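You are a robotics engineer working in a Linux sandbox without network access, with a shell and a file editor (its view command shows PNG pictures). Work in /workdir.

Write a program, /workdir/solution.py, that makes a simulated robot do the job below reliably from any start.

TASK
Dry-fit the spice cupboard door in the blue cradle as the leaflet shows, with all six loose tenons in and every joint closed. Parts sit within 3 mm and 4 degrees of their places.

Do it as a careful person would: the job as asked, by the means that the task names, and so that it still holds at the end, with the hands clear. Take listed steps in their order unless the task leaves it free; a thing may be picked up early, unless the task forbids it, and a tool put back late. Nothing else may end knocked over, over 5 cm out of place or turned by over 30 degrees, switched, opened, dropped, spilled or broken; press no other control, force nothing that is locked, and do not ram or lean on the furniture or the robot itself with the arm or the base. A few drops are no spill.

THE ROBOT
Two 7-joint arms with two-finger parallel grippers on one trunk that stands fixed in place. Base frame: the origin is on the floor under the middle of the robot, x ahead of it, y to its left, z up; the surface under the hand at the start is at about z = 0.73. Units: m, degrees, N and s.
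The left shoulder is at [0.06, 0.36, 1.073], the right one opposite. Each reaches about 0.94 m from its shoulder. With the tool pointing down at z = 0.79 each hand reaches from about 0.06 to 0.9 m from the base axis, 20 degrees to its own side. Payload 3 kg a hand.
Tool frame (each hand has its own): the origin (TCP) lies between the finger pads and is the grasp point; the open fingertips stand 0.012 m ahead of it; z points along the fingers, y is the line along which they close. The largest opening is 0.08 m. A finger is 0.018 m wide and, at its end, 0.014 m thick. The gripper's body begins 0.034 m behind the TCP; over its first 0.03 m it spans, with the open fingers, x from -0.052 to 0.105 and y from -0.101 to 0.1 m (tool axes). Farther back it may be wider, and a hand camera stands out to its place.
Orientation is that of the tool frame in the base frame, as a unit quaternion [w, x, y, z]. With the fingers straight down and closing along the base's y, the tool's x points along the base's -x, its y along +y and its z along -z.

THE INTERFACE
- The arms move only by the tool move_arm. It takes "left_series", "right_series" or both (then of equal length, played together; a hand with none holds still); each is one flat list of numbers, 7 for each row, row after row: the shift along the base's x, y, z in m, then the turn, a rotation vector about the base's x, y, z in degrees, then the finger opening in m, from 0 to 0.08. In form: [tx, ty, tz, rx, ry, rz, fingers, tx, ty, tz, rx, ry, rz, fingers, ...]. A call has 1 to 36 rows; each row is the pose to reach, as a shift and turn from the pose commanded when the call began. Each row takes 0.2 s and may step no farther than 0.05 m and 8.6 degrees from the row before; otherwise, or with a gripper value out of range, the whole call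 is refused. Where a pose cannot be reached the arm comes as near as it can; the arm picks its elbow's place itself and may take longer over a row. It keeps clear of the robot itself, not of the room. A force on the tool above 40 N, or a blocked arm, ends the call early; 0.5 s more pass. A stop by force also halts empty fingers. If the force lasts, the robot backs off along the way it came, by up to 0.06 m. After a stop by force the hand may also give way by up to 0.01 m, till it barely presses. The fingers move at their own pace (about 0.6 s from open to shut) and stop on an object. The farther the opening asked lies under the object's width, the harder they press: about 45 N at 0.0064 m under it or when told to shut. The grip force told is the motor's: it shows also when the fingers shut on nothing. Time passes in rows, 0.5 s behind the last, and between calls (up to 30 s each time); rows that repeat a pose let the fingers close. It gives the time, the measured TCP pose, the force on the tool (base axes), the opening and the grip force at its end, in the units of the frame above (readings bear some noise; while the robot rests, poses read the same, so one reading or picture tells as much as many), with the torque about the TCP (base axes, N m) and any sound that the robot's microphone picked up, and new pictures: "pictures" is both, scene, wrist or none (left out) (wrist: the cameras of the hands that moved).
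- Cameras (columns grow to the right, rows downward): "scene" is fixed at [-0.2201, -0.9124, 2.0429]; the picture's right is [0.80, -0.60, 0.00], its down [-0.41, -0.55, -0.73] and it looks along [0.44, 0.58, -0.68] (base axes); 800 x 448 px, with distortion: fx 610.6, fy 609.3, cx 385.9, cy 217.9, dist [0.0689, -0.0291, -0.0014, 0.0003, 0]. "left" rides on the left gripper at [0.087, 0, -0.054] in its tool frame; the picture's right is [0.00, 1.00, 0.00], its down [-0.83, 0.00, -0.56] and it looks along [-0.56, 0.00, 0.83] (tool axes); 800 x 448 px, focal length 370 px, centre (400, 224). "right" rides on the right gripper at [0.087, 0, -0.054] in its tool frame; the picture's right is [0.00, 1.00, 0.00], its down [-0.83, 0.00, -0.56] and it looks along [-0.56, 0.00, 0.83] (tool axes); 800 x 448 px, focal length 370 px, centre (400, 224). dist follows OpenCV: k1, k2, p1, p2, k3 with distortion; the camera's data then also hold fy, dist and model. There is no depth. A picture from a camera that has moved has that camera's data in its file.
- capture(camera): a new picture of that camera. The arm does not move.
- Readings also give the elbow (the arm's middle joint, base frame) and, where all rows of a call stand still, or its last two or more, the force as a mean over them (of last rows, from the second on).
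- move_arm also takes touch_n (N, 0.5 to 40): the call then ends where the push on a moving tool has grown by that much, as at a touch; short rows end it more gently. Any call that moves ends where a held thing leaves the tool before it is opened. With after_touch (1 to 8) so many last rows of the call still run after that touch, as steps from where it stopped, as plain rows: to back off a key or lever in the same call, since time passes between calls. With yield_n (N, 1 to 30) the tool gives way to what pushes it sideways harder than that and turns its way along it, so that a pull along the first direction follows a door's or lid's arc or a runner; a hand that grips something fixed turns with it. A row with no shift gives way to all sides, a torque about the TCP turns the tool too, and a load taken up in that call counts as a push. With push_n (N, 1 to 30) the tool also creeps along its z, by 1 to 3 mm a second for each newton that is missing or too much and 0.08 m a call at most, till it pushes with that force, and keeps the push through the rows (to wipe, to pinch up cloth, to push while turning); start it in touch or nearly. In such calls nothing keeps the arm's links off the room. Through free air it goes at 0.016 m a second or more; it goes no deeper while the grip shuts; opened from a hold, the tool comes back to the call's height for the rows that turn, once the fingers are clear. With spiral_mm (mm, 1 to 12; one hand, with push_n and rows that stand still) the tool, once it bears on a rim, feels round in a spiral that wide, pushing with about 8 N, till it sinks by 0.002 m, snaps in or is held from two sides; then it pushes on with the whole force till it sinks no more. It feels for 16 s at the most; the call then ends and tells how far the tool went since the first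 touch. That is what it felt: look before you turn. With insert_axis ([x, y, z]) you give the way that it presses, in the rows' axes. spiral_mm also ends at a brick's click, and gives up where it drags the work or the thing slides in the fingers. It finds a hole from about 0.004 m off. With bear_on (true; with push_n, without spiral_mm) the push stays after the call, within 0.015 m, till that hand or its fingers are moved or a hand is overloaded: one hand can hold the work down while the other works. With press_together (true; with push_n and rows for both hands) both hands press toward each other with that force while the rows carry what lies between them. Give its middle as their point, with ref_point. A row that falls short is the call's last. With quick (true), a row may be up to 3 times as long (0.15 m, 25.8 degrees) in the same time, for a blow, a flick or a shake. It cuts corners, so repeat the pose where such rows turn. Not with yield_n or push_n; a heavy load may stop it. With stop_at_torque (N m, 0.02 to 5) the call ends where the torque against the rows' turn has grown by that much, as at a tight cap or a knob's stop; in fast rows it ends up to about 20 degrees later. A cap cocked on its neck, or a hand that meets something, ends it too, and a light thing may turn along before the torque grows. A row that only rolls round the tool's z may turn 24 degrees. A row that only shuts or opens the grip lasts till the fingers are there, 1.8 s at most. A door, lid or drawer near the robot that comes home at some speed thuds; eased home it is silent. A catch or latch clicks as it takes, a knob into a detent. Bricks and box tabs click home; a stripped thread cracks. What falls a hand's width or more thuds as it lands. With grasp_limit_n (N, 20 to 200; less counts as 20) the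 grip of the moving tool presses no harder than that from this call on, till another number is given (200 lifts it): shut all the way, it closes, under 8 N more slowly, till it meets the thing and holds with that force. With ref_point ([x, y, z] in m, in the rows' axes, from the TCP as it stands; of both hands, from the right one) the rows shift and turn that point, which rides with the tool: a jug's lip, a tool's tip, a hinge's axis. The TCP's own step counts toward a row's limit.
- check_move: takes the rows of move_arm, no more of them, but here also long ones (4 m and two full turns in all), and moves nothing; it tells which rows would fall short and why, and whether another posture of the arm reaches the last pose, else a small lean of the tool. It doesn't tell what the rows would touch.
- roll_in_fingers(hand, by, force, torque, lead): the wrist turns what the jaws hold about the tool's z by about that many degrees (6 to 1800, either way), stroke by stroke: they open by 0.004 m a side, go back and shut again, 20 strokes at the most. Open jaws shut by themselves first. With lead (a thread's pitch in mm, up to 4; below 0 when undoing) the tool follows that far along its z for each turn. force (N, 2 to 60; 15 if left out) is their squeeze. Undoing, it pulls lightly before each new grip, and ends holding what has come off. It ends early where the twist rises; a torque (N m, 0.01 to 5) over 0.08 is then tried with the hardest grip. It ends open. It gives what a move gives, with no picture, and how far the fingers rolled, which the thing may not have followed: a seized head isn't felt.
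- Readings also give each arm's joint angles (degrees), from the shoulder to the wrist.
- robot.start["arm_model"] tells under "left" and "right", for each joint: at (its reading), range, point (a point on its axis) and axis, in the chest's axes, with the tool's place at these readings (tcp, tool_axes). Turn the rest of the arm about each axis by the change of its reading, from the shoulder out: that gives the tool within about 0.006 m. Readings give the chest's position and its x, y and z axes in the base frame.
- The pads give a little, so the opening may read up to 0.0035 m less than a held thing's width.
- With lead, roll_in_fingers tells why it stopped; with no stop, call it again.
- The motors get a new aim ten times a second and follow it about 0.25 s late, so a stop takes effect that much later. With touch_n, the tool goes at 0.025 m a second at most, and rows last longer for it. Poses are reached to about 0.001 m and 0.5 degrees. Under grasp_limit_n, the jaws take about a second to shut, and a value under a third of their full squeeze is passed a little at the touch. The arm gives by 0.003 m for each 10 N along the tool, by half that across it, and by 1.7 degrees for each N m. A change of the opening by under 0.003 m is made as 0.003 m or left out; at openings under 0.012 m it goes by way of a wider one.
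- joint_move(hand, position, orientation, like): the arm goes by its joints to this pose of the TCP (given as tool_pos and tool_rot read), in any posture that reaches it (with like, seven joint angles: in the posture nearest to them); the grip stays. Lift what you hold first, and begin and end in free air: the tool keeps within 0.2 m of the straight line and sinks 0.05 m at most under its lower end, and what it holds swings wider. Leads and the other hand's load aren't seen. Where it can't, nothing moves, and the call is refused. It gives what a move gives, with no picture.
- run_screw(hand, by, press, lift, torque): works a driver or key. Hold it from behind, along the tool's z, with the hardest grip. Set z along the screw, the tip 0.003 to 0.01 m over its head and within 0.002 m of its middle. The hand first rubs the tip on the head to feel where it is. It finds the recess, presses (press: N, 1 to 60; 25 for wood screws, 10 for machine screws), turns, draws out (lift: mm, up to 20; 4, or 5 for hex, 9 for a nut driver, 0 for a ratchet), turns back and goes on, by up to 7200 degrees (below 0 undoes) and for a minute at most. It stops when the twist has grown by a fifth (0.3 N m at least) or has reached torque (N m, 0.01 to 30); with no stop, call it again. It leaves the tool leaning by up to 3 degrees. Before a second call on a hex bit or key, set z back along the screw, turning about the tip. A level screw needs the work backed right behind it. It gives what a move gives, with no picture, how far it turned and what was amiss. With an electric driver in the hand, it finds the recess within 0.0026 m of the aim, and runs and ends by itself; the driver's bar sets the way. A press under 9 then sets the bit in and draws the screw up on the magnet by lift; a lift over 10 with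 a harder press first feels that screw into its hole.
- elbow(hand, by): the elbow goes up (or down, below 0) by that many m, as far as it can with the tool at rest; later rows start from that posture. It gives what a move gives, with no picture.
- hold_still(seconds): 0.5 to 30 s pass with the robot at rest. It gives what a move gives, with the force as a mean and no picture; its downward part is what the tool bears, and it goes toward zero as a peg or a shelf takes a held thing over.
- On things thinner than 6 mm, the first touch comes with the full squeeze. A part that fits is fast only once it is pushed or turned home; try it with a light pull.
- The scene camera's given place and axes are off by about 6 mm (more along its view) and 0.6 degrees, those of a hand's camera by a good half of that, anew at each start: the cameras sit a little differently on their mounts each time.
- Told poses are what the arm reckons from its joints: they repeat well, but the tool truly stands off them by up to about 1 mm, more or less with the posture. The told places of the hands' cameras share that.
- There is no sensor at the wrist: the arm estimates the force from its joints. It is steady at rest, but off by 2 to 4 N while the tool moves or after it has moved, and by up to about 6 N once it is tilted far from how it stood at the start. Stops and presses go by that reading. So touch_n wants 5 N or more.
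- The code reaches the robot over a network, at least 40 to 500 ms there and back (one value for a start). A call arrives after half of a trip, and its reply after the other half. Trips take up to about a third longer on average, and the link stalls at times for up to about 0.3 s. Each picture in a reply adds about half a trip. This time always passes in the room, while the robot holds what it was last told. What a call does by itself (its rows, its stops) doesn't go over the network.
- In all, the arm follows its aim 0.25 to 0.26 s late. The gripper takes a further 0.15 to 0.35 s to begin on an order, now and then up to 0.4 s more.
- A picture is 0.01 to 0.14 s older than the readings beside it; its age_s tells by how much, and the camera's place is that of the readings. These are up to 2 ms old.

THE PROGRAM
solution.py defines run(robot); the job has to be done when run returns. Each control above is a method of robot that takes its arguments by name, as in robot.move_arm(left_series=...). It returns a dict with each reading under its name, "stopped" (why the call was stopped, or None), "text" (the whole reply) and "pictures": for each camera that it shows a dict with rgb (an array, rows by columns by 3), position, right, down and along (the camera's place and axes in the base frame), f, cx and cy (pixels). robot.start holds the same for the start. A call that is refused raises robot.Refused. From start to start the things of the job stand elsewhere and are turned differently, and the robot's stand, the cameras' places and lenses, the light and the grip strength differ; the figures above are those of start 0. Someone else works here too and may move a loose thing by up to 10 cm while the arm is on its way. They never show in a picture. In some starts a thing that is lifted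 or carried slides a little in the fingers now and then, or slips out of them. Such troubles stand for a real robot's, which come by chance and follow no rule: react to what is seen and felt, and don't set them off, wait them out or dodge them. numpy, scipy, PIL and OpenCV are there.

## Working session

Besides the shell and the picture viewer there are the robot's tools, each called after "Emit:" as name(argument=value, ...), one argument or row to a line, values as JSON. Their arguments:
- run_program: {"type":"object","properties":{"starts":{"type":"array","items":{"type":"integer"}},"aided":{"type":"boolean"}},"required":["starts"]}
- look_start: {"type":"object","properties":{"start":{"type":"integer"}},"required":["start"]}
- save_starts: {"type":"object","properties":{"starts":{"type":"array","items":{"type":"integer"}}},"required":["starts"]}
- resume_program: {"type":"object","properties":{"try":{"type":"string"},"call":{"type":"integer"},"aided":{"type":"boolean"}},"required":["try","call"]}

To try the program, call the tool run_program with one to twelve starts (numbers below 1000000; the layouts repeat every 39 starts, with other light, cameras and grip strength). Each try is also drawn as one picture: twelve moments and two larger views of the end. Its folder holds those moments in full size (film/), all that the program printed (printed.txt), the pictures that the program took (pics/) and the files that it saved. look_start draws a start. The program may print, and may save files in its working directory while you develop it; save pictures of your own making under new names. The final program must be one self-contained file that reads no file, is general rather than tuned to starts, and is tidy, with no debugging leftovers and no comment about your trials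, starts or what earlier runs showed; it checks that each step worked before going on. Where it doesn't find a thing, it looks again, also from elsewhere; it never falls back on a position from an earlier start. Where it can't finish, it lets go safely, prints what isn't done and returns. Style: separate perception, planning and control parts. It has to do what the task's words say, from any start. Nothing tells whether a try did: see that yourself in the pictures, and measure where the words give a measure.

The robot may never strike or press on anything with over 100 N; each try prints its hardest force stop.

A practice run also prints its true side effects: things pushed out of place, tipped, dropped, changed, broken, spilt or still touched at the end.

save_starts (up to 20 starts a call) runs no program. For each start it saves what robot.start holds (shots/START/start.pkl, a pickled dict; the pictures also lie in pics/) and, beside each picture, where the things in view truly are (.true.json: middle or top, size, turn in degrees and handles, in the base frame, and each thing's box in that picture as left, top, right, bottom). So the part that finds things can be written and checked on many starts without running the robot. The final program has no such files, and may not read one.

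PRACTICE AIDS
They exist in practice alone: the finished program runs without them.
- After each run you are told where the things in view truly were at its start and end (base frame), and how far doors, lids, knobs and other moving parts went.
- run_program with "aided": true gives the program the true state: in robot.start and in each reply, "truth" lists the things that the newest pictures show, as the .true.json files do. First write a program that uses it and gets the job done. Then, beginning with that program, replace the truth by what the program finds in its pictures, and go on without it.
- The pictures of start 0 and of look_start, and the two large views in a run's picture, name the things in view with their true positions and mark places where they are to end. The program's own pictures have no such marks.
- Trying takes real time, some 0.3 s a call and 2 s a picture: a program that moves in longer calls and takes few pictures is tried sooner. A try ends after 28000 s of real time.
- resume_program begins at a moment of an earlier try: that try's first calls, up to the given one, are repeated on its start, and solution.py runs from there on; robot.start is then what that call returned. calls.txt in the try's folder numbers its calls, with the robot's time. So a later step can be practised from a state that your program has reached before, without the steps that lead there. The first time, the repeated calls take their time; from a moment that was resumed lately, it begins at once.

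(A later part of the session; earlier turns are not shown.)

```bash
cd /workdir && cat src/g_job.py
```

```text
SURVEY = [((-0.24, 0.08, 0.38), 0, 0), ((-0.05, 0.20, 0.32), 0, -10), ((-0.08, 0.10, 0.30), 75, 0),
          ((-0.18, 0.22, 0.32), -10, 25), ((-0.06, 0.36, 0.32), -90, 0), ((-0.10, 0.12, 0.30), -150, 0)]
"""Tool places, yaws and pitches from which the left hand looks over the kit; the right one mirrors them."""
LOOKOUTS = [(0.38, 0.08, 1.17), (0.55, 0.0, 1.17), (0.45, 0.3, 1.17)]
"""Tool places, in the base frame, from which the left hand looks for the kit."""
DISTRICTS = np.array(list(itertools.product((-0.15, 0.06), (0.3, 0, -0.3), [0.02])))
"""Spots around which the board is searched."""
CRADLE_PLAY = spread((1.2, 0.9, 0.2), (3, 0.1, 0.4))
HOME, NEARLY_HOME = 1.5 * MM, 2.8 * MM
"""How far above its place a part may feel and still count as home: at once, and after all pressing."""
PATIENCE = 14
"""How many moves may go by without a seat being filled."""


class Job:
    """Builds the door, checking each move by sight and feel; `part` is the one that is being worked on."""

    def __init__(self, robot):
        self.arms = {hand: Arm(robot, hand) for hand in HANDS}
        self.scene = Scene()
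        self.planner = Planner(self.scene, {hand: arm.reach for hand, arm in self.arms.items()},
                               {hand: arm.calibration for hand, arm in self.arms.items()})
        self.steps = leaflet_steps()
        self.seats = [seat for step in self.steps for seat in step]
        self.transfer = self.part = None
        self.dead_ends = 0

    @property
    def loose(self):
        return [part for part in self.scene.parts if all(seat.part is not part for seat in self.seats)]

    @property
    def open_seats(self):
        """The empty seats of the first step that isn't done."""
        return first([seat for seat in step if not seat.part] for step in self.steps)

    def take_arm(self, hand):
        """One arm works at a time; the other waits aside."""
        self.arms[OTHER[hand]].park()
        return self.arms[hand]

    def travel(self, arm, goal, load=None):
        arm.frame = arm.calibration.kit
        way = self.planner.way(arm.hand, arm.tool, goal, max(arm.opening, arm.gap), load)
        arm.move(*way, stride=0.035 if load else 0.048)

    # ---- looking ----

    def locate_kit(self):
        arm, views = self.take_arm("left"), []
        for place in LOOKOUTS:
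            arm.move(arm.tool.shifted(Z * max(0.33 - arm.tool.t[2], 0)), arm.frame.inv @ tool_pose(place), stride=0.048)
            views.append(arm.look())
            kit = find_kit(views)
            if kit is not None:
                return kit
        raise Impasse("the kit with the blue cradle isn't in sight")

    def tour(self, hand, poses):
        """Pictures from those of the poses that a hand reaches."""
        views = []
        for pose, strain in zip(poses, self.planner.strain(hand, poses)):
            if strain < np.inf:
                arm = self.take_arm(hand)
                arm.opening = FULLY_OPEN
                with suppress(OutOfReach):
                    self.travel(arm, pose)
                views.append(arm.look())
        return views

    def survey(self):
        """Find the kit, calibrate both hand cameras on it and find the parts that stand loose."""
        kit, views = self.locate_kit(), []
        for hand, side in HANDS.items():
            calibration = self.arms[hand].calibration
            calibration.start_from(kit)
            own = self.tour(hand, [tool_pose((x, side * y, z), side * yaw, pitch) for (x, y, z), yaw, pitch in SURVEY])
            if not self.scene.calibrate(own).confirms:
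                raise Impasse(f"the {hand} camera's pictures don't match the kit")
            kit = calibration.kit
            views += own
        self.scene.leaflet.pose = find_leaflet(views) or self.scene.leaflet.pose
        for part in [part for part in self.scene.parts if "stile" in part.kind]:
            if self.scene.align(part, views).share < 0.75:
                self.scene.lose(part)
        self.scene.search(views)
        self.search()

    def search(self):
        """Look for the missing parts, if there are any: where one was seen last, then all over board and door.

        A stile is looked at once more from around its middle, so that both its ends show.
        """
        near = self.scene.last_seen
        spots = [*DISTRICTS, *[seat.pose.t for seat in self.open_seats or [] if seat.pose.t[2] > 0.1]]
        for spot in [near, *sorted(spots, key=lambda spot: np.linalg.norm((spot - near)[:2]))]:
            views = self.look_around(spot) if self.scene.missing else []
            for part in self.find_near(spot, views) if len(views) > 2 else []:
                if "stile" in part.kind and np.linalg.norm(part.pose.t - spot) > 0.07:
                    more = self.look_around(part.pose.t)
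                    self.scene.lose(part)
                    self.find_near(part.pose.t, views + more)
        self.scene.ghosts = []

    def look_around(self, spot):
        """Views of a spot from all sides."""
        tours, views = {hand: self.planner.viewpoints(hand, spot) for hand in HANDS}, []
        for hand in sorted(HANDS, key=lambda hand: 2.5 * self.arms[hand].parked - len(tours[hand])):
            if len(views) < 4:
                views += self.tour(hand, tours[hand])
        for view in views:
            self.scene.locate(view)
        return views

    def find_near(self, spot, views):
        """Find and return the missing parts near a spot, and those that have been knocked there."""
        region = np.clip(spot + np.array([(-0.22, -0.22, -1), (0.22, 0.22, 1)]), *EVERYWHERE)
        seats = [(seat.kind, seat.pose.shifted(Z * rise)) for seat in self.seats if not seat.part for rise in (0, 0.008, 0.016)]
        found = self.scene.search(views, region, seats)
        knocked = [part for part in self.loose if self.scene.has_gone(part, views)]
        for part in knocked:
            self.scene.lose(part)
        found += self.scene.search(views, region, seats) if knocked else []
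        return [part for part in found if part in self.scene.parts]

    def find_again(self, part):
        if part in self.loose:
            self.scene.lose(part)
        self.search()

    def observe(self, arm):
        """Look, and bring the scene and the arm's own frame up to date."""
        view = arm.look()
        evidence = self.scene.observe(view)
        arm.frame = view.frame
        bottom = self.seats[0]
        if bottom.part:
            bottom.part.pose = bottom.pose.nudged(np.clip(bottom.pose.step_to(bottom.part.pose), -CRADLE_PLAY, CRADLE_PLAY))
        return view, evidence

    # ---- taking ----

    def sight(self, arm, part):
        """Make sure that a part about to be taken is where, and what, it is thought to be."""
        part.unsettle()
        view, evidence = self.observe(arm)
        evidence = evidence[part] if evidence[part].share > 0.85 else self.scene.catch(part, view)
        if evidence.points >= 12 and not evidence.confirms:
            raise Mishap(f"the {part.kind} isn't where it was")
        self.check_grooves(part, view)

    def check_grooves(self, part, view):
        """A rail that turns out to be another, or the other way round, puts all the loose ones in doubt."""
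        if part.kind in RAILS and part.place.lean < 30 and self.scene.is_mistaken(part, view):
            for rail in [rail for rail in self.loose if rail.kind in RAILS and rail is not part]:
                self.scene.lose(rail)
            raise Mishap("a rail's grooves aren't as they seemed from afar")

    def close_on(self, arm, grasp):
        if not arm.hold(grasp.width) or arm.gap > grasp.span + 0.0015:
            raise Mishap(f"the fingers didn't close on the {grasp.kind}")

    def pick(self, arm, transfer):
        part, grasp = transfer.part, transfer.grasp
        arm.opening = transfer.opening
        self.travel(arm, grasp.above(part.pose, 0.045))
        self.sight(arm, part)
        arm.move(grasp.above(part.pose, 0.035), grasp.above(part.pose, 0))
        if part.play is STANDING:
            self.sight(arm, part)
            arm.move(grasp.above(part.pose, 0))
        self.close_on(arm, grasp)
        out = part.pose.R[:, 2] if part.pose.lean < 15 else Z
        part.put(grasp.held(arm.tool.inv @ part.pose), grasp.play * (2 if part.play is LYING else 1), arm)
        arm.move(arm.tool.shifted(out * 0.035), stride=0.012)

    def hand_over(self, giver, transfer):
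        """Pass the held part to the other hand, which takes it by its top; returns that arm."""
        part, taker, grasp = transfer.part, self.arms[transfer.onward.hand], transfer.onward.grasp

        def before(distance):
            return part.place @ grasp.pose @ Pose(-Z * distance)

        self.travel(giver, transfer.seat.pose @ transfer.grasp.pose, part)
        part.put(self.scene.caught_slide(part, giver.look()), LYING, giver)
        taker.opening = transfer.onward.opening
        self.travel(taker, before(0.12))
        for distance in (0.06, 0.03):
            taker.move(before(distance))
            view = taker.look()
            taker.frame = view.frame
            if not self.scene.catch(part, view).confirms:
                raise Mishap(f"the {taker.hand} hand doesn't make out the {part.kind}")
        taker.move(before(0.025), before(0), stride=0.01)
        self.close_on(taker, grasp)
        part.put(grasp.held(taker.tool.inv @ part.place), grasp.play * 2, taker)
        self.transfer = transfer.onward
        giver.grip(transfer.grasp.release)
        giver.move(giver.tool @ Pose(-Z * 0.1))
        return self.take_arm(taker.hand)

    def slide(self, arm, slide):
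        """Push or drag a part along with the shut fingertips, till it sticks at the farthest."""
        part, arm.opening = slide.part, 0
        self.travel(arm, (part.pose @ slide.start).shifted(Z * 0.045))
        self.sight(arm, part)
        start = part.pose @ slide.start
        arm.move(start.shifted(Z * 0.02))
        arm.push(start, 0)
        arm.play(arm.rows([start.shifted(slide.shift)], 0.005), touch_n=15)
        part.put(part.pose.shifted(slide.shift), LYING)
        arm.move(start.shifted(slide.shift + Z * 0.045))

    # ---- placing ----

    def check_hold(self, arm, part, seat):
        """See how a part lies in the hand over its seat; the other hand looks too at those that hide it."""
        view, _ = self.observe(arm)
        if seat.guides:
            self.check_grooves(part, view)
        if seat.guides and part.kind in ("panel", "top stile"):
            watcher = self.arms[OTHER[arm.hand]]
            if watcher.parked:
                with suppress(OutOfReach):
                    self.travel(watcher, self.planner.watching(watcher.hand, seat.pose.t * (1, 1, 0) + Z * 0.22, arm.tool))
            self.observe(watcher)

    def lower(self, arm, seat, home):
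        """Feel whether the held part goes into its guides, and if so push it in; tells whether it went."""
        clear, under = seat.depth + 0.004, seat.depth - seat.probe
        if seat.depth and arm.push(home, clear, clear, under) > seat.depth - 0.0025:
            return False
        if seat.depth > 0.05:
            arm.play(arm.rows([home.shifted(Z * 0.014)], 0.015))
        if seat.kind == "tenon" and seat.guides:
            height = arm.push(home, 0.002)
            arm.push(home, height - MM)
        else:
            height = arm.bear_down(home, min(seat.force, 15), enough=MM)
        if seat is self.seats[-1] and under < height < seat.depth - 0.004 and self.drop_end(arm, seat):
            height = arm.bear_down(home, 20, enough=MM)
        return height < under or not seat.depth

    def drop_end(self, arm, seat):
        """Set a top stile that hangs on one end's tenon down anew, ever farther aside; tells whether that end drops."""
        stile = self.part
        self.observe(arm)
        mouth = max(stile.place([(end * JOINTS[0] * MM, 0, -SIZES[stile.kind][2] / 2) for end in (1, -1)]), key=Z.dot)
        tips = [guide.part.pose(Z * SIZES[guide.kind] / 2) for guide in seat.guides]
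        start = arm.tool.shifted(min(tips - mouth, key=np.linalg.norm) * (1, 1, 0))
        return any(arm.push(start.shifted(offset * (1, 1.6, 1)), 0.003, 0.003, -0.007, contact=0) < -0.004
                   for offset in search_pattern(12))

    def insert(self, arm, transfer):
        """Bring the held part to its seat and into its guides; returns the tool's pose with the part home."""
        part, seat = transfer.part, transfer.seat

        def home(lift=0.0):
            return (seat.aim() @ transfer.flip @ part.pose.inv).shifted(Z * lift)

        self.travel(arm, home(seat.depth + HOVER), part)
        self.check_hold(arm, part, seat)
        arm.move(home(seat.depth + 0.015), home(seat.depth + 0.005), stride=0.012)
        for attempt, offset in enumerate(search_pattern(10)):
            self.check_hold(arm, part, seat)
            pose = home().shifted(offset)
            if self.lower(arm, seat, pose):
                return pose
            arm.push(pose, seat.depth + 0.007)
            part.put(part.pose, transfer.grasp.play * min(2 + attempt / 2, 3), arm)
            for guide in seat.guiding_parts():
                guide.unsettle(0.5)
        raise Mishap(f"the {part.kind} doesn't go into its place")

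    def place(self, arm, transfer):
        part, seat = transfer.part, transfer.seat
        home = self.insert(arm, transfer)
        arm.grip(transfer.grasp.release)
        part.put(seat.aim(), SEATED[part.kind] if seat.depth else STANDING if seat.pose.lean < 1 else LYING)
        if seat in self.seats:
            self.drive_home(arm, seat, part, home)
        arm.opening = max(0.04, arm.opening) if seat.depth else arm.opening
        with suppress(OutOfReach):
            arm.move(home.shifted(Z * 0.055))
        for guide in seat.guiding_parts():
            guide.unsettle(0.5)
        self.confirm(arm, seat, part)

    def drive_home(self, arm, seat, part, tool):
        """Press a part that is in its guides home, harder and at other spots if it stays proud."""
        top = seat.aim().shifted(Z * SIZES[seat.kind][2] / 2)
        middle = top.inv(tool.t)[0]
        for along, force in ((0, seat.force), (1, seat.force + 4), (-1, seat.force + 4)):
            proud = self.press(arm, seat, top((middle + along * 0.006, 0, 0)), tool.R, force)
            if proud < HOME:
                break
        seat.jammed = proud > NEARLY_HOME
        if seat.jammed:
            raise Mishap(f"the {seat.name} doesn't go home")

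    def press(self, arm, seat, spot, attitude, force):
        """Press on a spot with the shut fingers; returns how far it stays above its proper height."""
        touch = touching(spot, attitude)
        arm.move(touch.shifted(Z * 0.018))
        if arm.opening:
            arm.grip(0)
        proud = arm.bear_down(touch, force)
        arm.move(touch.shifted(Z * 0.018))
        if proud < -0.003:
            raise Mishap(f"the {seat.name} isn't in its place")
        return proud

    def confirm(self, arm, seat, part):
        """Look at a part that has been put down, and count it as seated if it is so."""
        view, evidence = self.observe(arm)
        if evidence[part].denies:
            raise Mishap(f"the {part.kind} isn't where it was put")
        self.check_grooves(part, view)
        if seat in self.seats:
            seat.part = part

    def hover_to_press(self, spot):
        """Bring a hand over a spot in the open; returns its arm and the tool's pose for pressing."""
        hand, attitude = self.planner.pressing(spot)
        arm, touch = self.take_arm(hand), touching(spot, attitude)
        arm.opening = 0.04
        self.travel(arm, touch.shifted(Z * 0.045))
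        self.observe(arm)
        return arm, touch

    def press_in(self, seat, part):
        """Press home a part that is found in its guides."""
        self.part = part
        arm, touch = self.hover_to_press(seat.aim().t + Z * SIZES[seat.kind] / 2)
        self.drive_home(arm, seat, part, touch)
        part.put(seat.aim(), SEATED[part.kind])
        arm.opening = 0.04
        arm.move(touch.shifted(Z * 0.055))
        self.confirm(arm, seat, part)

    def close_joints(self):
        """Press the top stile down over each rail, again where need be; returns how far the worst joint stays open."""
        top, gaps = self.seats[-1], dict.fromkeys(sorted(JOINTS, key=abs, reverse=True), np.inf)
        for joint in list(gaps) * 3:
            if gaps[joint] > HOME:
                spot = top.part.pose.t * (1, 0, 0) + (0, joint * MM, top.pose.t[2] + SIZES[top.kind][2] / 2)
                try:
                    arm, touch = self.hover_to_press(spot)
                    gaps[joint] = self.press(arm, top, spot, touch.R, 30)
                except Mishap as mishap:
                    self.note(mishap)
                    self.free_hands()
        return max(gaps.values())

    # ---- the job ----

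    def advance(self):
        """Do one move toward the next step of the leaflet."""
        seats, self.part = self.open_seats, None
        move = self.planner.next_move(seats, self.loose)
        self.dead_ends = 0 if move else self.dead_ends + 1
        if move is None:
            self.part = first(part for seat in seats for part in self.loose if part.kind == seat.kind)
            raise (Mishap if self.dead_ends < 3 else Impasse)(f"no way is seen to get the {seats[0].name} into place")
        arm, self.part = self.take_arm(move.hand), move.part
        if arm.is_twisted:
            arm.park()
        if isinstance(move, Slide):
            self.slide(arm, move)
            self.planner.setbacks += 1
        else:
            self.transfer = move
            self.pick(arm, move)
            if move.onward:
                arm = self.hand_over(arm, move)
            self.place(arm, self.transfer)
        if move.part.play is LYING:
            self.find_again(move.part)

    def note(self, mishap):
        print(f"Trying anew: {mishap}.")
        self.planner.setbacks += 1

    def free_hands(self):
        """After a mishap: get the hands clear, and set down what one of them still holds."""
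        part = self.part
        if part and part.holder and not part.holder.hold(self.transfer.grasp.width):
            self.scene.lose(part)
        holder = part and part.holder
        for arm in self.arms.values():
            if arm is not holder and not arm.parked:
                arm.back_off()
        if holder:
            aside = self.planner.setting_down(self.transfer, self.loose)
            if aside is None:
                raise Impasse(f"there is no place to set the {part.kind} down")
            self.transfer = aside
            self.place(self.take_arm(holder.hand), aside)

    def recover(self):
        """After a mishap: free the hands, find the part again, and press it home if it stands in a seat.

        One that has jammed there is taken out again instead, but for a tenon, which only needs more force.
        """
        self.free_hands()
        self.find_again(self.part)
        for seat, part in itertools.product(self.open_seats or [], self.loose):
            if seat.takes(part) and not seat.part and (not seat.jammed or part.kind == "tenon"):
                self.press_in(seat, part)

    def assemble(self):
        upset, moves = False, 0
        while self.open_seats:
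            if moves == PATIENCE:
                raise Impasse(f"the {self.open_seats[0].name} keeps going wrong")
            seats, moves = self.open_seats, moves + 1
            try:
                self.recover() if upset else self.advance()
                upset = False
            except Mishap as mishap:
                self.note(mishap)
                upset = True
            if self.open_seats != seats:
                moves = self.planner.setbacks = 0

    def inspect(self):
        """Close the joints and look the door over; returns what is amiss."""
        faults = [] if self.close_joints() < NEARLY_HOME else ["a joint stays open"]
        seen = {seat: Evidence() for seat in self.seats}
        for view in self.tour("left", [tool_pose((-0.09, y, 0.27), 0, -20) for y in (0.1, -0.05)]):
            evidence = self.scene.observe(view)
            seen = {seat: seen[seat] + evidence[seat.part] for seat in self.seats}
        return faults + [f"the {seat.name} isn't seen in its place" for seat in self.seats
                         if seat.kind != "tenon" and (seen[seat].denies or not seat.takes(seat.part))]

    def let_go(self):
        """Set down what is held, in a proper place or else where it is, and take the hands away."""
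        if self.part and self.part.holder:
            with suppress(Impasse, Mishap):
                self.free_hands()
        for arm in self.arms.values():
            with suppress(Mishap):
                if self.part and self.part.holder is arm:
                    arm.put_down()
                arm.park()


def run(robot):
    job = Job(robot)
    try:
        job.survey()
        job.assemble()
        faults = job.inspect()
    except (Impasse, Mishap) as reason:
        faults = [str(reason)] + [f"the {seat.name} isn't fitted" for seat in job.seats if not seat.part]
    job.let_go()
    print("Not done: " + "; ".join(faults) + "." if faults else "The door is dry-fitted in the cradle.")
```

```bash
cd /workdir && cat src/e_plan.py
```

```text
# =============================================================================
# Planning
# =============================================================================

HANDS = {"left": 1, "right": -1}
OTHER = {"left": "right", "right": "left"}
HOVER = 0.025
FULLY_OPEN = 0.08
DRAG_DEPTH, RUN_UP = 3.5 * MM, 6 * MM
"""How far under a part's top the fingertips are aimed to drag it, and how far behind it they begin to push."""
CAMERA_MOUNT, CAMERA_SLANT = np.array([0.087, 0, -0.054]), 34
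DOWN = np.diag([-1.0, 1.0, -1.0])


def tool_pose(position, yaw=0.0, pitch=0.0, roll=0.0):
    """A tool pose; with all angles zero the fingers point down and close along y."""
    return Pose(position, turn(Z, yaw) @ turn(Y, pitch) @ turn(X, roll) @ DOWN)


def looking_at(target, distance, azimuth, slant, gaze=CAMERA_SLANT):
    """The tool pose from which the hand camera sees a target, toward `azimuth` and `slant` off the vertical.

    The camera's own axis is `gaze` off the vertical.
    """
    tool = tool_pose((0, 0, 0), azimuth, CAMERA_SLANT - gaze)
    eye = target - distance * (turn(Z, azimuth) @ turn(Y, -slant) @ -Z)
    return tool.shifted(eye - tool(CAMERA_MOUNT))


def parking_pose(hand):
    """Where a hand waits while the other works, in the base frame."""
    return tool_pose((0.34, 0.5 * HANDS[hand], 1.12), -45 * HANDS[hand])


class Reach:
    """A simple model of how far one arm can stretch and twist, in the base frame."""

    def __init__(self, start, hand):
        model = start["arm_model"][hand]
        points, tcp = np.array(model["point"]), np.array(model["tcp"])
        self.hand, self.side = hand, HANDS[hand]
        self.shoulder = points[0] + start["chest position"]
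        self.upper_arm = np.linalg.norm(points[3] - points[0])
        self.forearm = np.linalg.norm(points[4] - points[3])
        self.hand_length = abs((tcp - points[4]) @ model["axis"][6])
        self.wrist_offset = np.linalg.norm(np.cross(tcp - points[4], model["axis"][6]))
        self.twist_middle, self.twist_span = np.mean(model["range"][6]), np.ptp(model["range"][6]) / 2

    def strain(self, positions, axes):
        """A cost for each of several tool poses; infinite for those out of reach."""
        x, z = axes[..., 0], axes[..., 2]
        hub = positions - self.hand_length * z - self.shoulder
        forearm = hub
        for _ in range(2):
            outward = unit(forearm - (forearm * z).sum(-1, keepdims=True) * z)
            wrist = hub - self.wrist_offset * outward
            span, ahead = np.linalg.norm(wrist, axis=-1, keepdims=True), unit(wrist)
            along = (self.upper_arm ** 2 - self.forearm ** 2 + span ** 2) / (2 * span)
            rise = np.sqrt(np.maximum(self.upper_arm ** 2 - along ** 2, 0))
            forearm = wrist - along * ahead - rise * unit(Z - ahead[..., 2:] * ahead)
        spare = self.upper_arm + self.forearm - span[..., 0]
        twist = self.side * np.arctan2((np.cross(outward, x) * z).sum(-1), -(outward * x).sum(-1)) / DEG
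        twist_spare = self.twist_span - np.abs((twist - self.twist_middle + 180) % 360 - 180)
        other = parking_pose(OTHER[self.hand]).t
        possible = ((spare > 0.014) & (span[..., 0] > 0.24) & (twist_spare > 15)
                    & ((unit(forearm) * z).sum(-1) < np.cos(27 * DEG))
                    & (np.linalg.norm((hub + self.shoulder - other)[..., :2], axis=-1) > 0.28))
        return np.where(possible, np.maximum(0.05 - spare, 0) * 60 + np.maximum(60 - twist_spare, 0) / 30, np.inf)

    def angles(self, pose):
        """Yaw, pitch and roll of a tool pose, the yaw wound as the last joint has it."""
        yaw, pitch, roll = Rotation.from_matrix(pose.R @ DOWN).as_euler("ZYX", degrees=True)
        dx, dy, _ = pose.t - self.hand_length * pose.R[:, 2] - self.shoulder
        middle = np.arctan2(dy, dx) / DEG + self.side * self.twist_middle
        return np.array([(yaw - middle + 180) % 360 - 180 + middle, pitch, roll])

    def line(self, start, end, fractions):
        """Tool poses at these fractions of the way from one pose to another."""
        a, b = self.angles(start), self.angles(end)
        return [tool_pose(start.t + (end.t - start.t) * s, *(a + (b - a) * s)) for s in fractions]


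WRIST = Shape().solid((-145, 62), (-120, 120), (-290, -158))
"""The arm behind the hand, which reaches back to the robot however the hand is turned."""


def hands_at(poses, closed, opened):
    """The hand and the wrist at each of some tool poses in the kit frame."""
    boxes, groups = hand_shape(closed, opened).boxes, []
    for pose in poses:
        along = pose.R[:, 2]
        sideways = unit(np.cross(along, X + 0.01 * Z))
        groups += [(pose, boxes), (Pose(pose.t, np.array([np.cross(sideways, along), sideways, along]).T), WRIST.boxes)]
    return Boxes(*groups)


SCREWDRIVERS = Shape().solid((165, 240), (-380, -160), (-10, 225))
ROAMING = 0.1
"""How far someone may have moved a part that stands free."""


def obstacles(scene, parts, roaming=0.0):
    widening = np.array([[-1, -1, 0], [1, 1, 0]]) * roaming
    return Boxes(*[(Pose(), shape.boxes) for shape in (SHAPES["table"], SHAPES["kit"], SCREWDRIVERS)],
                 (scene.leaflet.pose, scene.leaflet.shape.boxes),
                 *[(part.pose, bounds(part.kind) + widening * (part.play is STANDING)) for part in parts])


class Grasp:
    """A way to hold a part: `pose` is the tool's in the part's frame, and `top` the face that it comes from.

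    With an `approach` of its own the hand comes in askew, to keep off something beside the
    part, which then turns square as the fingers shut; `span` is the room that it takes between them.
    """

    def __init__(self, kind, pose, top, cost, approach=None):
        closing = np.abs(pose.R[:, 1]) > 0.5
        self.kind, self.pose, self.top, self.cost, self.approach = kind, pose, top, cost, approach or pose
        self.width = SIZES[kind][closing][0]
        across, square, deep = np.abs(self.approach.R[closing][0])
        self.span = (self.width + 2 * abs(self.approach.t[closing][0]) + 0.02 * across + 0.024 * deep) / square
        self.release = self.width + 0.012
        self.openings = np.minimum(self.span + (0.022, 0.014, 0.008), FULLY_OPEN)
        self.play = spread(np.where(closing, 0.4, np.where(top, 0.5, 0.8)), np.where(closing, 1, 0.3))

    def hand(self, part_pose, opening):
        return hands_at([part_pose @ self.pose], self.width, opening)

    @property
    def fits(self):
        """Whether only the pads touch the part."""
        hands = [(pose, hand_shape(gap, gap).boxes) for pose, gap in ((self.pose, self.width), (self.approach, self.span))]
        return self.span < FULLY_OPEN - 0.006 and Boxes(*hands).clearance(Boxes((Pose(), bounds(self.kind)))) > 0

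    def above(self, part_pose, height):
        """The tool's pose on its way in, which leads down along the faces to be gripped."""
        closing = part_pose.R @ self.pose.R[:, 1]
        return (part_pose @ self.approach).shifted(unit(Z - closing[2] * closing) * height)

    def opening_at(self, part_pose, around):
        """The widest opening with which the hand has room to come to a part, or None."""
        def has_room(opening):
            return all(hands_at([self.above(part_pose, height)], self.width, opening).clearance(around) > 0
                       for height in (0, 0.02, 0.045))

        return first(filter(has_room, self.openings)) if has_room(self.openings[-1]) else None

    def turned(self, half_turn):
        return Grasp(self.kind, half_turn @ self.pose, half_turn(self.top), self.cost)

    def held(self, before):
        """The part's pose in the tool frame once the fingers, in shutting, have centred and squared it."""
        if self.approach is not self.pose:
            return self.pose.inv
        off = before @ self.pose
        return Pose(off.t * (1, 0, 1), rotation(rotvec_of(off.R) * Y)) @ self.pose.inv


def pinch(kind, top, closing, tilt, shift, depth):
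    """The tool's pose, in a part's frame, with the fingertips reaching so deep under its `top` face."""
    along = turn(closing, tilt) @ -top
    fingertip = (12 * np.cos(tilt * DEG) + 9 * abs(np.sin(tilt * DEG))) * MM
    return Pose(shift + top * (SIZES[kind] / 2 + fingertip - depth), np.array([np.cross(closing, along), closing, along]).T)


def top_grasps(kind):
    """The ways to hold a part near its top end: by its faces and, for a rail, also by its edges."""
    offsets = (0, -25, 25) if kind == "panel" else (0, -20, 20, -40, 40) if "stile" in kind else (0,)
    leans = (0, -4, 4) if kind == "panel" else (0, -10, 10) if "stile" in kind else (0,)
    closings = (Y, -Y, -X, X) if kind in RAILS else (Y, -Y)
    for closing, tilt, offset, lean in itertools.product(closings, range(-30, 31, 10), offsets, leans):
        pose = pinch(kind, Z, closing, tilt, X * offset * MM, GRIP_DEPTHS[kind])
        edge = Pose(SIZES[kind] / 2 * (0, -np.sign(lean), -1))
        cost = (tilt / 15) ** 2 + abs(offset) / 15 + 6 * abs(closing[0]) + abs(lean) / 2
        yield Grasp(kind, pose, Z, cost, edge @ Pose(R=turn(X, lean)) @ edge.inv @ pose if lean else None)


def low_grasps(part):
    """The ways to hold a part by a side that is up as it lies."""
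    size, up, faces = SIZES[part.kind], part.pose.R[2], (*np.eye(3), *-np.eye(3))
    for top, closing in itertools.permutations(faces, 2):
        along = np.cross(closing, top)
        height, width, length = np.abs([top, closing, along]) @ size
        if top @ up > 0.55 and top @ closing == 0 and width < 0.06:
            for tilt, offset, share in itertools.product(range(-40, 41, 10), (0, -1, 1, -2, 2), (1, 0.88, 0.7, 0.5)):
                depth = share * min(height - 1.2 * MM, GRIP_DEPTHS[part.kind])
                if depth > 4.5 * MM:
                    pose = pinch(part.kind, top, closing, tilt, along * offset * min(length, 0.2) / 8, depth)
                    yield Grasp(part.kind, pose, top, (tilt / 20) ** 2 + abs(offset) / 2 + 8 * (1 - share))


def askew_grasps(part):
    """The low grasps with the hand turned about the vertical and rolled."""
    for grasp, yaw, roll in itertools.product(low_grasps(part), range(-40, 41, 10), (0, -18, 18)):
        if yaw or roll:
            approach = Pose(grasp.pose.t, turn(part.pose.R[2], yaw) @ grasp.pose.R @ turn(X, roll))
            yield Grasp(part.kind, grasp.pose, grasp.top, grasp.cost + (abs(yaw) + abs(roll)) / 5, approach)


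GRASPS = {kind: [grasp for grasp in top_grasps(kind) if grasp.fits] for kind in SIZES}


def side_by_side(held, taken):
    """Whether one hand can come to a part that the other holds, and that other hand then leave it."""
    def hand(grasp, opening, back):
        return Boxes((grasp.pose @ Pose(-Z * back), hand_shape(grasp.width, opening).boxes))

    return held.pose.R[:, 2] @ taken.pose.R[:, 2] < 0.5 and all(
        hand(held, held.release, leaving).clearance(hand(taken, taken.openings[1], coming)) > MM
        for leaving, coming in ((0, 0), (0, 0.02), (0.02, 0), (0, 0.05), (0.05, 0)))


def touching(spot, attitude):
    """The tool pose in which the lowest part of the shut fingertips rests on a spot."""
    corner = np.clip(-attitude[2, 0] / 0.1, -1, 1)
    return Pose(spot - attitude @ (9 * corner, 0, 12) * MM, attitude)


def contact(part, pose, direction):
    """The tool pose in which the shut fingertips, coming along a direction toward a pose, touch a part; or None."""
    tips, body = Shape().solid((-9, 9), (-14, 14), (-8, 12)).boxes, Boxes((part.pose, bounds(part.kind)))
    pose = pose.shifted(-direction * 0.2)
    for _ in range(12):
        distance = Boxes((pose, tips)).clearance(body)
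        if distance < 0.2 * MM:
            return pose
        pose = pose.shifted(direction * distance)
    return None


def pushing_poses(part, heading):
    """Tool poses in which the shut fingertips stand just behind a part, to push it along a heading."""
    heights, azimuth = part.pose(corners(part.kind))[:, 2], np.arctan2(heading[1], heading[0]) / DEG
    for yaw, pitch, roll, height in itertools.product(range(0, 360, 90), range(-45, 46, 15), (0, -15, 15),
                                                      np.linspace(heights.min() + 2 * MM, heights.max() - 5 * MM, 4)):
        spot = np.r_[part.pose.t[:2], height]
        pose = contact(part, touching(spot, tool_pose(spot, azimuth + yaw, pitch, roll).R), heading)
        pose = pose and pose.shifted(-heading * RUN_UP)
        if pose and hands_at([pose, pose.shifted(Z * 0.015)], 0, 0).clearance(Boxes((part.pose, bounds(part.kind)))) > 0:
            yield pose


def dragging_poses(part, dice):
    """Tool poses in which the shut fingertips bear on a part from above."""
    for place, angles in dice.uniform(-1, 1, (1500, 2, 3)):
        spot = part.pose(place * np.minimum(SIZES[part.kind], 0.2) / 4)
        pose = contact(part, touching(spot, tool_pose(spot, *angles * (180, 45, 10)).R), -Z)
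        if pose:
            yield pose.shifted(-Z * DRAG_DEPTH)


def sliding_moves(part, dice):
    """The ways to slide a part: the effort, the shift, and the tool poses to start from, the squarest first.

    It can be pushed along and across its length, and dragged, less surely, in any direction.
    """
    def ranked(poses):
        return tuple(sorted(poses, key=lambda pose: (180 - pose.lean) / 10 + 100 * pose.t[2]
                            + 10 * np.hypot(*(pose(Z * 0.012) - part.pose.t)[:2]) / SIZES[part.kind].max()))

    x, y, _ = max(part.pose.R.T * SIZES[part.kind][:, None] * (1, 1, 0), key=np.linalg.norm)
    skew = (np.arctan2(y, x) / DEG + 45) % 90 - 45
    headings = [turn(Z, azimuth + skew * (abs(skew) > 12)) @ X for azimuth in range(0, 360, 30)]
    drags = ranked(dragging_poses(part, dice))
    ways = [(1, heading, ranked(pushing_poses(part, heading))) for heading in headings[::3]]
    ways += [(2.5, heading, drags) for heading in headings]
    return [(effort + 3 * length, heading * length, starts)
            for effort, heading, starts in ways for length in (0.025, 0.045, 0.07, 0.11, 0.16)]


def stages(pose, shift):
    return [pose.shifted(shift * share) for share in np.linspace(0.125, 1, 8)]


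def can_slide(kind, pose, shift, around):
    """Whether nothing stands in the way of a part that is slid along, and it keeps away from the board's edge."""
    slim = bounds(kind) - np.sign(bounds(kind)) * 2 * MM
    return (inset(pose.t + shift) >= min(inset(pose.t), 0.02)
            and Boxes(*[(stage, slim) for stage in stages(pose, shift)]).clearance(around) > 0)


def settled(kind, pose, around):
    """Where a part that has been slid to a pose comes to rest: flat on the board, if there is room for that."""
    up = max((*pose.R.T, *-pose.R.T), key=lambda axis: axis[2])
    level = rotation(unit(np.cross(up, Z)) * np.arccos(min(up[2], 1))) @ pose.R
    flat = Pose((*pose.t[:2], np.abs(level[2]) @ SIZES[kind] / 2), level)
    return flat if flat.t[2] < pose.t[2] and Boxes((flat.shifted(Z * MM), bounds(kind))).clearance(around) > 0 else pose
< truncated lines 290-440 >
...hers):
                yield Seat("its rack", kind, pose, RACK_DEPTHS[kind])
        if part.kind != "panel":
            yield from itertools.islice(self.free_spots(part, part.place.t, loose, grasp.top), 150)

    def setting_down(self, transfer, loose):
        """A transfer that gets rid of the part which is held in another, or None."""
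        part, hand, grasp, around = transfer.part, transfer.hand, transfer.grasp, self.around()
        return first(Transfer(part, seat, hand, grasp, flip, transfer.opening)
                     for seat in self.resting_places(part, grasp, loose)
                     for _, _, flip in cheapest(self.deliveries(seat, hand, [grasp]))
                     if grasp.hand(seat.pose @ flip, grasp.release).clearance(around) > 0)

    def detour(self, part, spots, helps, grasps=None):
        """A transfer of a part to one of the spots after which `helps()` is true, or None."""
        home = part.pose
        for spot in spots:
            part.pose = spot.pose
            helpful = helps()
            part.pose = home
            transfer = helpful and self.direct(part, spot, grasps=grasps)
            if transfer:
                return transfer
        return None

    # ---- what to do next ----

    def next_move(self, seats, loose):
        """The next Transfer or Slide for these empty seats: one that fills a seat, or makes that possible.

        Parts that have fallen come first, then the rail that is most in the way, then the first seat.
        """
        pairs = [(part, seat) for seat in seats for part in loose if part.kind == seat.kind]
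        if seats[0].kind in RAILS and pairs:
            nearest = min((part for part, _ in pairs), key=lambda part: np.abs(part.pose.t[:2] / (1, 2.5)).max())
            foremost = [(part, seat) for part, seat in pairs if part is nearest]
        else:
            foremost = [(part, seat) for part, seat in pairs if seat is seats[0]]
        fallen = [(part, seat) for part, seat in pairs if part.play is LYING]
        for pairs in (fallen, foremost, pairs):
            transfers = list(filter(None, (self.direct(*pair) for pair in pairs)))
            if transfers:
                return min(transfers, key=lambda transfer: transfer.cost)
            for part, seat in pairs:
                transfer = self.clear_way(part, seat, loose) or self.bring_nearer(part, seat, loose)
                if transfer:
                    return transfer
            for part in dict.fromkeys(part for part, _ in pairs if part.play is LYING):
                move = self.rescue(part, seats, loose) or self.make_room(part, seats, loose)
                if move:
                    return move
        return None

    def clear_way(self, part, seat, loose):
        """A transfer that takes away a rail which stands in the hand's way, or None."""
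        rails = [rail for rail in loose if rail.kind in RAILS and rail is not part]
        for count in (1, 2, 3):
            for rail, *rest in itertools.combinations(rails, count):
                if self.direct(part, seat, (rail, *rest)):
                    spots = itertools.islice(self.free_spots(rail, rail.pose.t + (-0.15, 0.15, 0), loose), 150)
                    transfer = self.detour(rail, spots, lambda: self.direct(part, seat, rest))
                    if transfer:
                        return transfer
        return None

    def bring_nearer(self, part, seat, loose):
        """A transfer that stands a part where it can be taken anew for its seat, or None."""
        def easy():
            onward = self.direct(part, seat)
            return onward and onward.cost < 5 + 2 * self.setbacks

        if part.pose.lean > 60:
            return None
        if part.kind == "panel":
            spots = filter(None, [seat.stopover])
        else:
            spots = self.free_spots(part, np.array([-0.19, (part.pose.t[1] + seat.pose.t[1]) / 2, 0]), loose)
        return self.detour(part, itertools.islice(spots, 150), easy)

    # ---- parts that have fallen over ----

    def rescue(self, part, seats, loose):
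        """The most direct move that brings a fallen part nearer to its seat, or None."""
        return (self.righting(part, seats, loose) or self.lay_open(part, seats, loose, low_grasps(part))
                or self.lay_open(part, seats, loose, askew_grasps(part)) or self.sliding(part))

    def make_room(self, part, seats, loose):
        """A transfer of the top stile to the front notch of its rack, if that frees a fallen part; or None."""
        pose = standing("top stile", STILE_NOTCHES["bottom stile"], 0, RACK_FLOOR)
        stile = first(other for other in loose if other.kind == "top stile" and other is not part)
        if stile and Boxes((pose.shifted(Z * MM), bounds(stile.kind))).clearance(self.around()) > 0:
            notch = Seat("the front notch", stile.kind, pose, RACK_DEPTHS[stile.kind])
            return self.detour(stile, [notch], lambda: self.rescue(part, seats, loose))
        return None

    def lifts(self, part, grasps):
        """The cost, hand, grasp and opening of each way to lift a part with one of these grasps."""
        grasps, around = list(grasps), self.around(part)
        costs = {hand: self.takings(part.pose, hand, grasps) for hand in HANDS}
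        openings = {grasp: grasp.opening_at(part.pose, around) for grasp in grasps
                    if min(costs[hand][grasp] for hand in HANDS) < np.inf}
        return cheapest((costs[hand][grasp] + grasp.cost + (grasp.openings[0] - opening) / 0.005, hand, grasp, opening)
                        for grasp, opening in openings.items() if opening and grasp.fits for hand in HANDS)

    def righting(self, part, seats, loose):
        """A transfer in which one hand lifts a part as it lies and the other takes it over by its top, or None."""
        around, lifts, takes = self.around(part), self.lifts(part, low_grasps(part)), {hand: [] for hand in HANDS}
        grasps = [grasp for grasp in GRASPS[part.kind] if grasp.approach is grasp.pose]
        goals = [seat for seat in seats if seat.kind == part.kind]
        asides = list(itertools.islice(self.resting_places(part, grasps[0], loose), 6))
        for hand, seat in itertools.product(HANDS, goals + asides if lifts else []):
            for cost, grasp, flip in cheapest(self.deliveries(seat, hand, grasps))[:8]:
                if grasp.hand(seat.pose @ flip, grasp.release).clearance(around) > 0:
                    takes[hand] += [(cost + 6 * (seat in asides), seat, grasp.turned(half_turn), flip @ half_turn)
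                                    for half_turn in SYMMETRIES[part.kind]]
        choices = cheapest((lift[0] + take[0], lift[1:], take[1:]) for lift in lifts[:150] for take in takes[OTHER[lift[1]]])
        tried = set()
        for cost, (giver, held, opening), (seat, taken, flip) in choices:
            pair = (giver, held, taken.pose.t.round(4).tobytes(), taken.pose.R.round(3).tobytes())
            if pair not in tried and len(tried) < 3000:
                tried.add(pair)
                meeting = side_by_side(held, taken) and self.meeting(part.kind, giver, held, taken)
                if meeting:
                    onward = Transfer(part, seat, OTHER[giver], taken, flip, taken.openings[1])
                    return Transfer(part, Seat("the other hand", part.kind, meeting), giver, held, Pose(), opening, cost, onward)
        return None

    def meeting(self, kind, giver, held, taken):
        """A pose for a part, low over the board, at which both hands can hold it with these grasps; or None."""
        a, b = held.pose.R[:, 2], taken.pose.R[:, 2]
        across = unit(b - a) * HANDS[giver]
        ahead = unit(np.cross(a + b + 0.01 * held.pose.R[:, 0], across))
        attitude = np.array([ahead, across, np.cross(ahead, across)])
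        middle = self.calibrations[giver].kit.inv((0.5, 0, 0))[1]
        choices = list(itertools.product((-0.15, -0.21, -0.27), (0.17, 0.24, 0.33), (0, -20, 20, 90, -90, 180)))
        poses = [Pose((x, middle, z), turn(Y, swing) @ attitude) for x, z, swing in choices]
        costs = np.array(choices)[:, :2] @ (-15, 10)
        for hand, grasp in ((giver, held), (OTHER[giver], taken)):
            tools = [pose @ grasp.pose for pose in poses]
            costs += self.strain(hand, tools) + [(180 - tool.lean) / 8 + 6 * max(-tool.R[0, 2], 0) for tool in tools]
            costs[[tool.lean < 80 for tool in tools]] = np.inf
        around = self.around(roaming=0.03)
        return first(pose for _, pose in cheapest(zip(costs, poses))
                     if min(boxes.clearance(around) for boxes in (held.hand(pose, FULLY_OPEN), taken.hand(pose, FULLY_OPEN),
                                                                  Boxes((pose, bounds(kind))))) > 0.02)

    def lay_open(self, part, seats, loose, grasps):
        """A transfer, with one of these grasps, that lays a part where there is room to take it anew; or None."""
        def easy():
            return (first(self.direct(part, seat) for seat in seats if seat.kind == part.kind)
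                    or self.righting(part, seats, loose))

        grasps = list(dict.fromkeys(grasp for _, _, grasp, _ in self.lifts(part, grasps)))
        for top in dict.fromkeys(tuple(grasp.top) for grasp in grasps):
            chosen = [grasp for grasp in grasps if tuple(grasp.top) == top][:60]
            spots = (spot for spot in itertools.islice(self.free_spots(part, part.pose.t, loose, np.array(top)), 300)
                     if self.direct(part, spot, grasps=chosen))
            transfer = self.detour(part, itertools.islice(spots, 0, 36, 3), easy, chosen)
            if transfer:
                return transfer
        return None

    def sliding(self, part):
        """The first Slide of the easiest series of them after which a part can be lifted, or None."""
        around, kinds = self.around(part), (list(low_grasps(part)), list(askew_grasps(part)))
        grasps = [grasp for some in kinds for grasp in self.dice.permutation(some)[:80] if grasp.fits]
        moves = [(effort + 0.3 * self.setbacks * self.dice.random(), shift, starts)
                 for effort, shift, starts in sliding_moves(part, self.dice)]

        @functools.cache
        def usable(pose, starts):
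            starts = [start.shifted(pose.t - part.pose.t) for start in starts]
            roomy = (start for start in starts if hands_at([start], 0, 0).clearance(around) > 0)
            return list(itertools.islice(((hand, start) for start in roomy for hand in HANDS
                                          if self.strain(hand, [start], 0.06)[0] < np.inf), 40))

        def slide_from(pose, shift, starts):
            return first(Slide(part, hand, pose.inv @ start, shift) for hand, start in usable(pose, starts)
                         if self.strain(hand, [start.shifted(shift)])[0] < np.inf
                         and hands_at([start.shifted(Z * 0.03), *stages(start, shift)], 0, 0).clearance(around) > 0)

        def is_liftable(pose):
            return any(strain < np.inf and grasp.opening_at(pose, around)
                       for hand in HANDS for grasp, strain in self.takings(pose, hand, grasps).items())

        queue, reached = [(effort, part.pose, None, *move) for effort, *move in moves], set()
        while queue and len(reached) < 120:
            queue.sort(key=lambda option: -option[0])
            cost, pose, opener, shift, starts = queue.pop()
            cell = tuple(np.rint((pose.t + shift)[:2] / 0.02))
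            slide = cell not in reached and can_slide(part.kind, pose, shift, around) and slide_from(pose, shift, starts)
            if slide:
                pose, opener = settled(part.kind, pose.shifted(shift), around), opener or slide
                if is_liftable(pose):
                    return opener
                reached.add(cell)
                queue += [(cost + effort, pose, opener, *move) for effort, *move in moves]
        return None

    # ---- poses for pressing and looking, and the ways between ----

    def pressing(self, spot):
        """The hand and the tool's attitude with which to press on a spot in the open."""
        attitudes = [tool_pose(spot, yaw, pitch) for yaw in range(0, 360, 45) for pitch in (0, -10, 10, -20, 20)]
        costs = {(hand, i): strain + (180 - pose.lean) / 5 for hand in HANDS
                 for i, (pose, strain) in enumerate(zip(attitudes, self.strain(hand, attitudes, 0.05)))}
        hand, i = min(costs, key=costs.get)
        return hand, attitudes[i].R

    def watching(self, hand, spot, worker):
        """A pose from which a hand sees the door's face at a spot, well away from the `worker` tool there."""
        choices = list(itertools.product((0.36, 0.40, 0.44, 0.48), (35, 45, 55, 65)))
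        poses = [looking_at(spot, distance, -HANDS[hand] * azimuth, 64, 60) for distance, azimuth in choices]
        working = hands_at([worker.shifted(Z * drop) for drop in (0, -0.08, -0.16)], 0, 0.04)
        room = np.array([hands_at([pose], 0, FULLY_OPEN).clearance(working) for pose in poses])
        ahead = self.calibrations[hand].kit([pose.t for pose in poses])[:, 0]
        costs = self.strain(hand, poses) + np.array(choices) @ (12, 0.05)
        return poses[np.argmin(costs + 200 * np.maximum(0.045 - room, 0) + 200 * np.maximum(0.33 - ahead, 0))]

    def viewpoints(self, hand, spot):
        """Poses from which a hand sees a spot from all around, each as near as is safe, in the order of its last joint."""
        around, poses = self.around(roaming=0.03), []
        for azimuth in range(0, 360, 45):
            trials = [looking_at(spot, distance, azimuth, slant) for distance in (0.29, 0.35, 0.41) for slant in (25, 12)]
            poses.append(first(pose for pose, strain in zip(trials, self.strain(hand, trials)) if strain < np.inf
                               and hands_at([pose], 0, FULLY_OPEN).clearance(around) > 0.03))
        return sorted(filter(None, poses), key=lambda pose: self.reaches[hand].angles(self.calibrations[hand].kit @ pose)[0])

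    def way(self, hand, start, goal, opening, load=None):
        """Waypoints from one kit pose to another: up, across as low as is clear, and down."""
        around, kit = self.around(roaming=ROAMING), self.calibrations[hand].kit
        height = goal.t[2]
        while True:
            ends = [pose.shifted(Z * max(height - pose.t[2], 0)) for pose in (start, goal)]
            poses = [kit.inv @ pose for pose in self.reaches[hand].line(kit @ ends[0], kit @ ends[1], np.linspace(0, 1, 25))]
            swept = [hands_at(poses, 0, opening)]
            if load:
                slid = load.pose.shifted(Z * GRIP_DEPTHS[load.kind] / 3)
                swept.append(Boxes(*[(pose @ slid, bounds(load.kind)) for pose in poses]))
            if min(boxes.clearance(around) for boxes in swept) > 0.018 or height > 0.42:
                return [*ends, goal]
            height += 0.015
```

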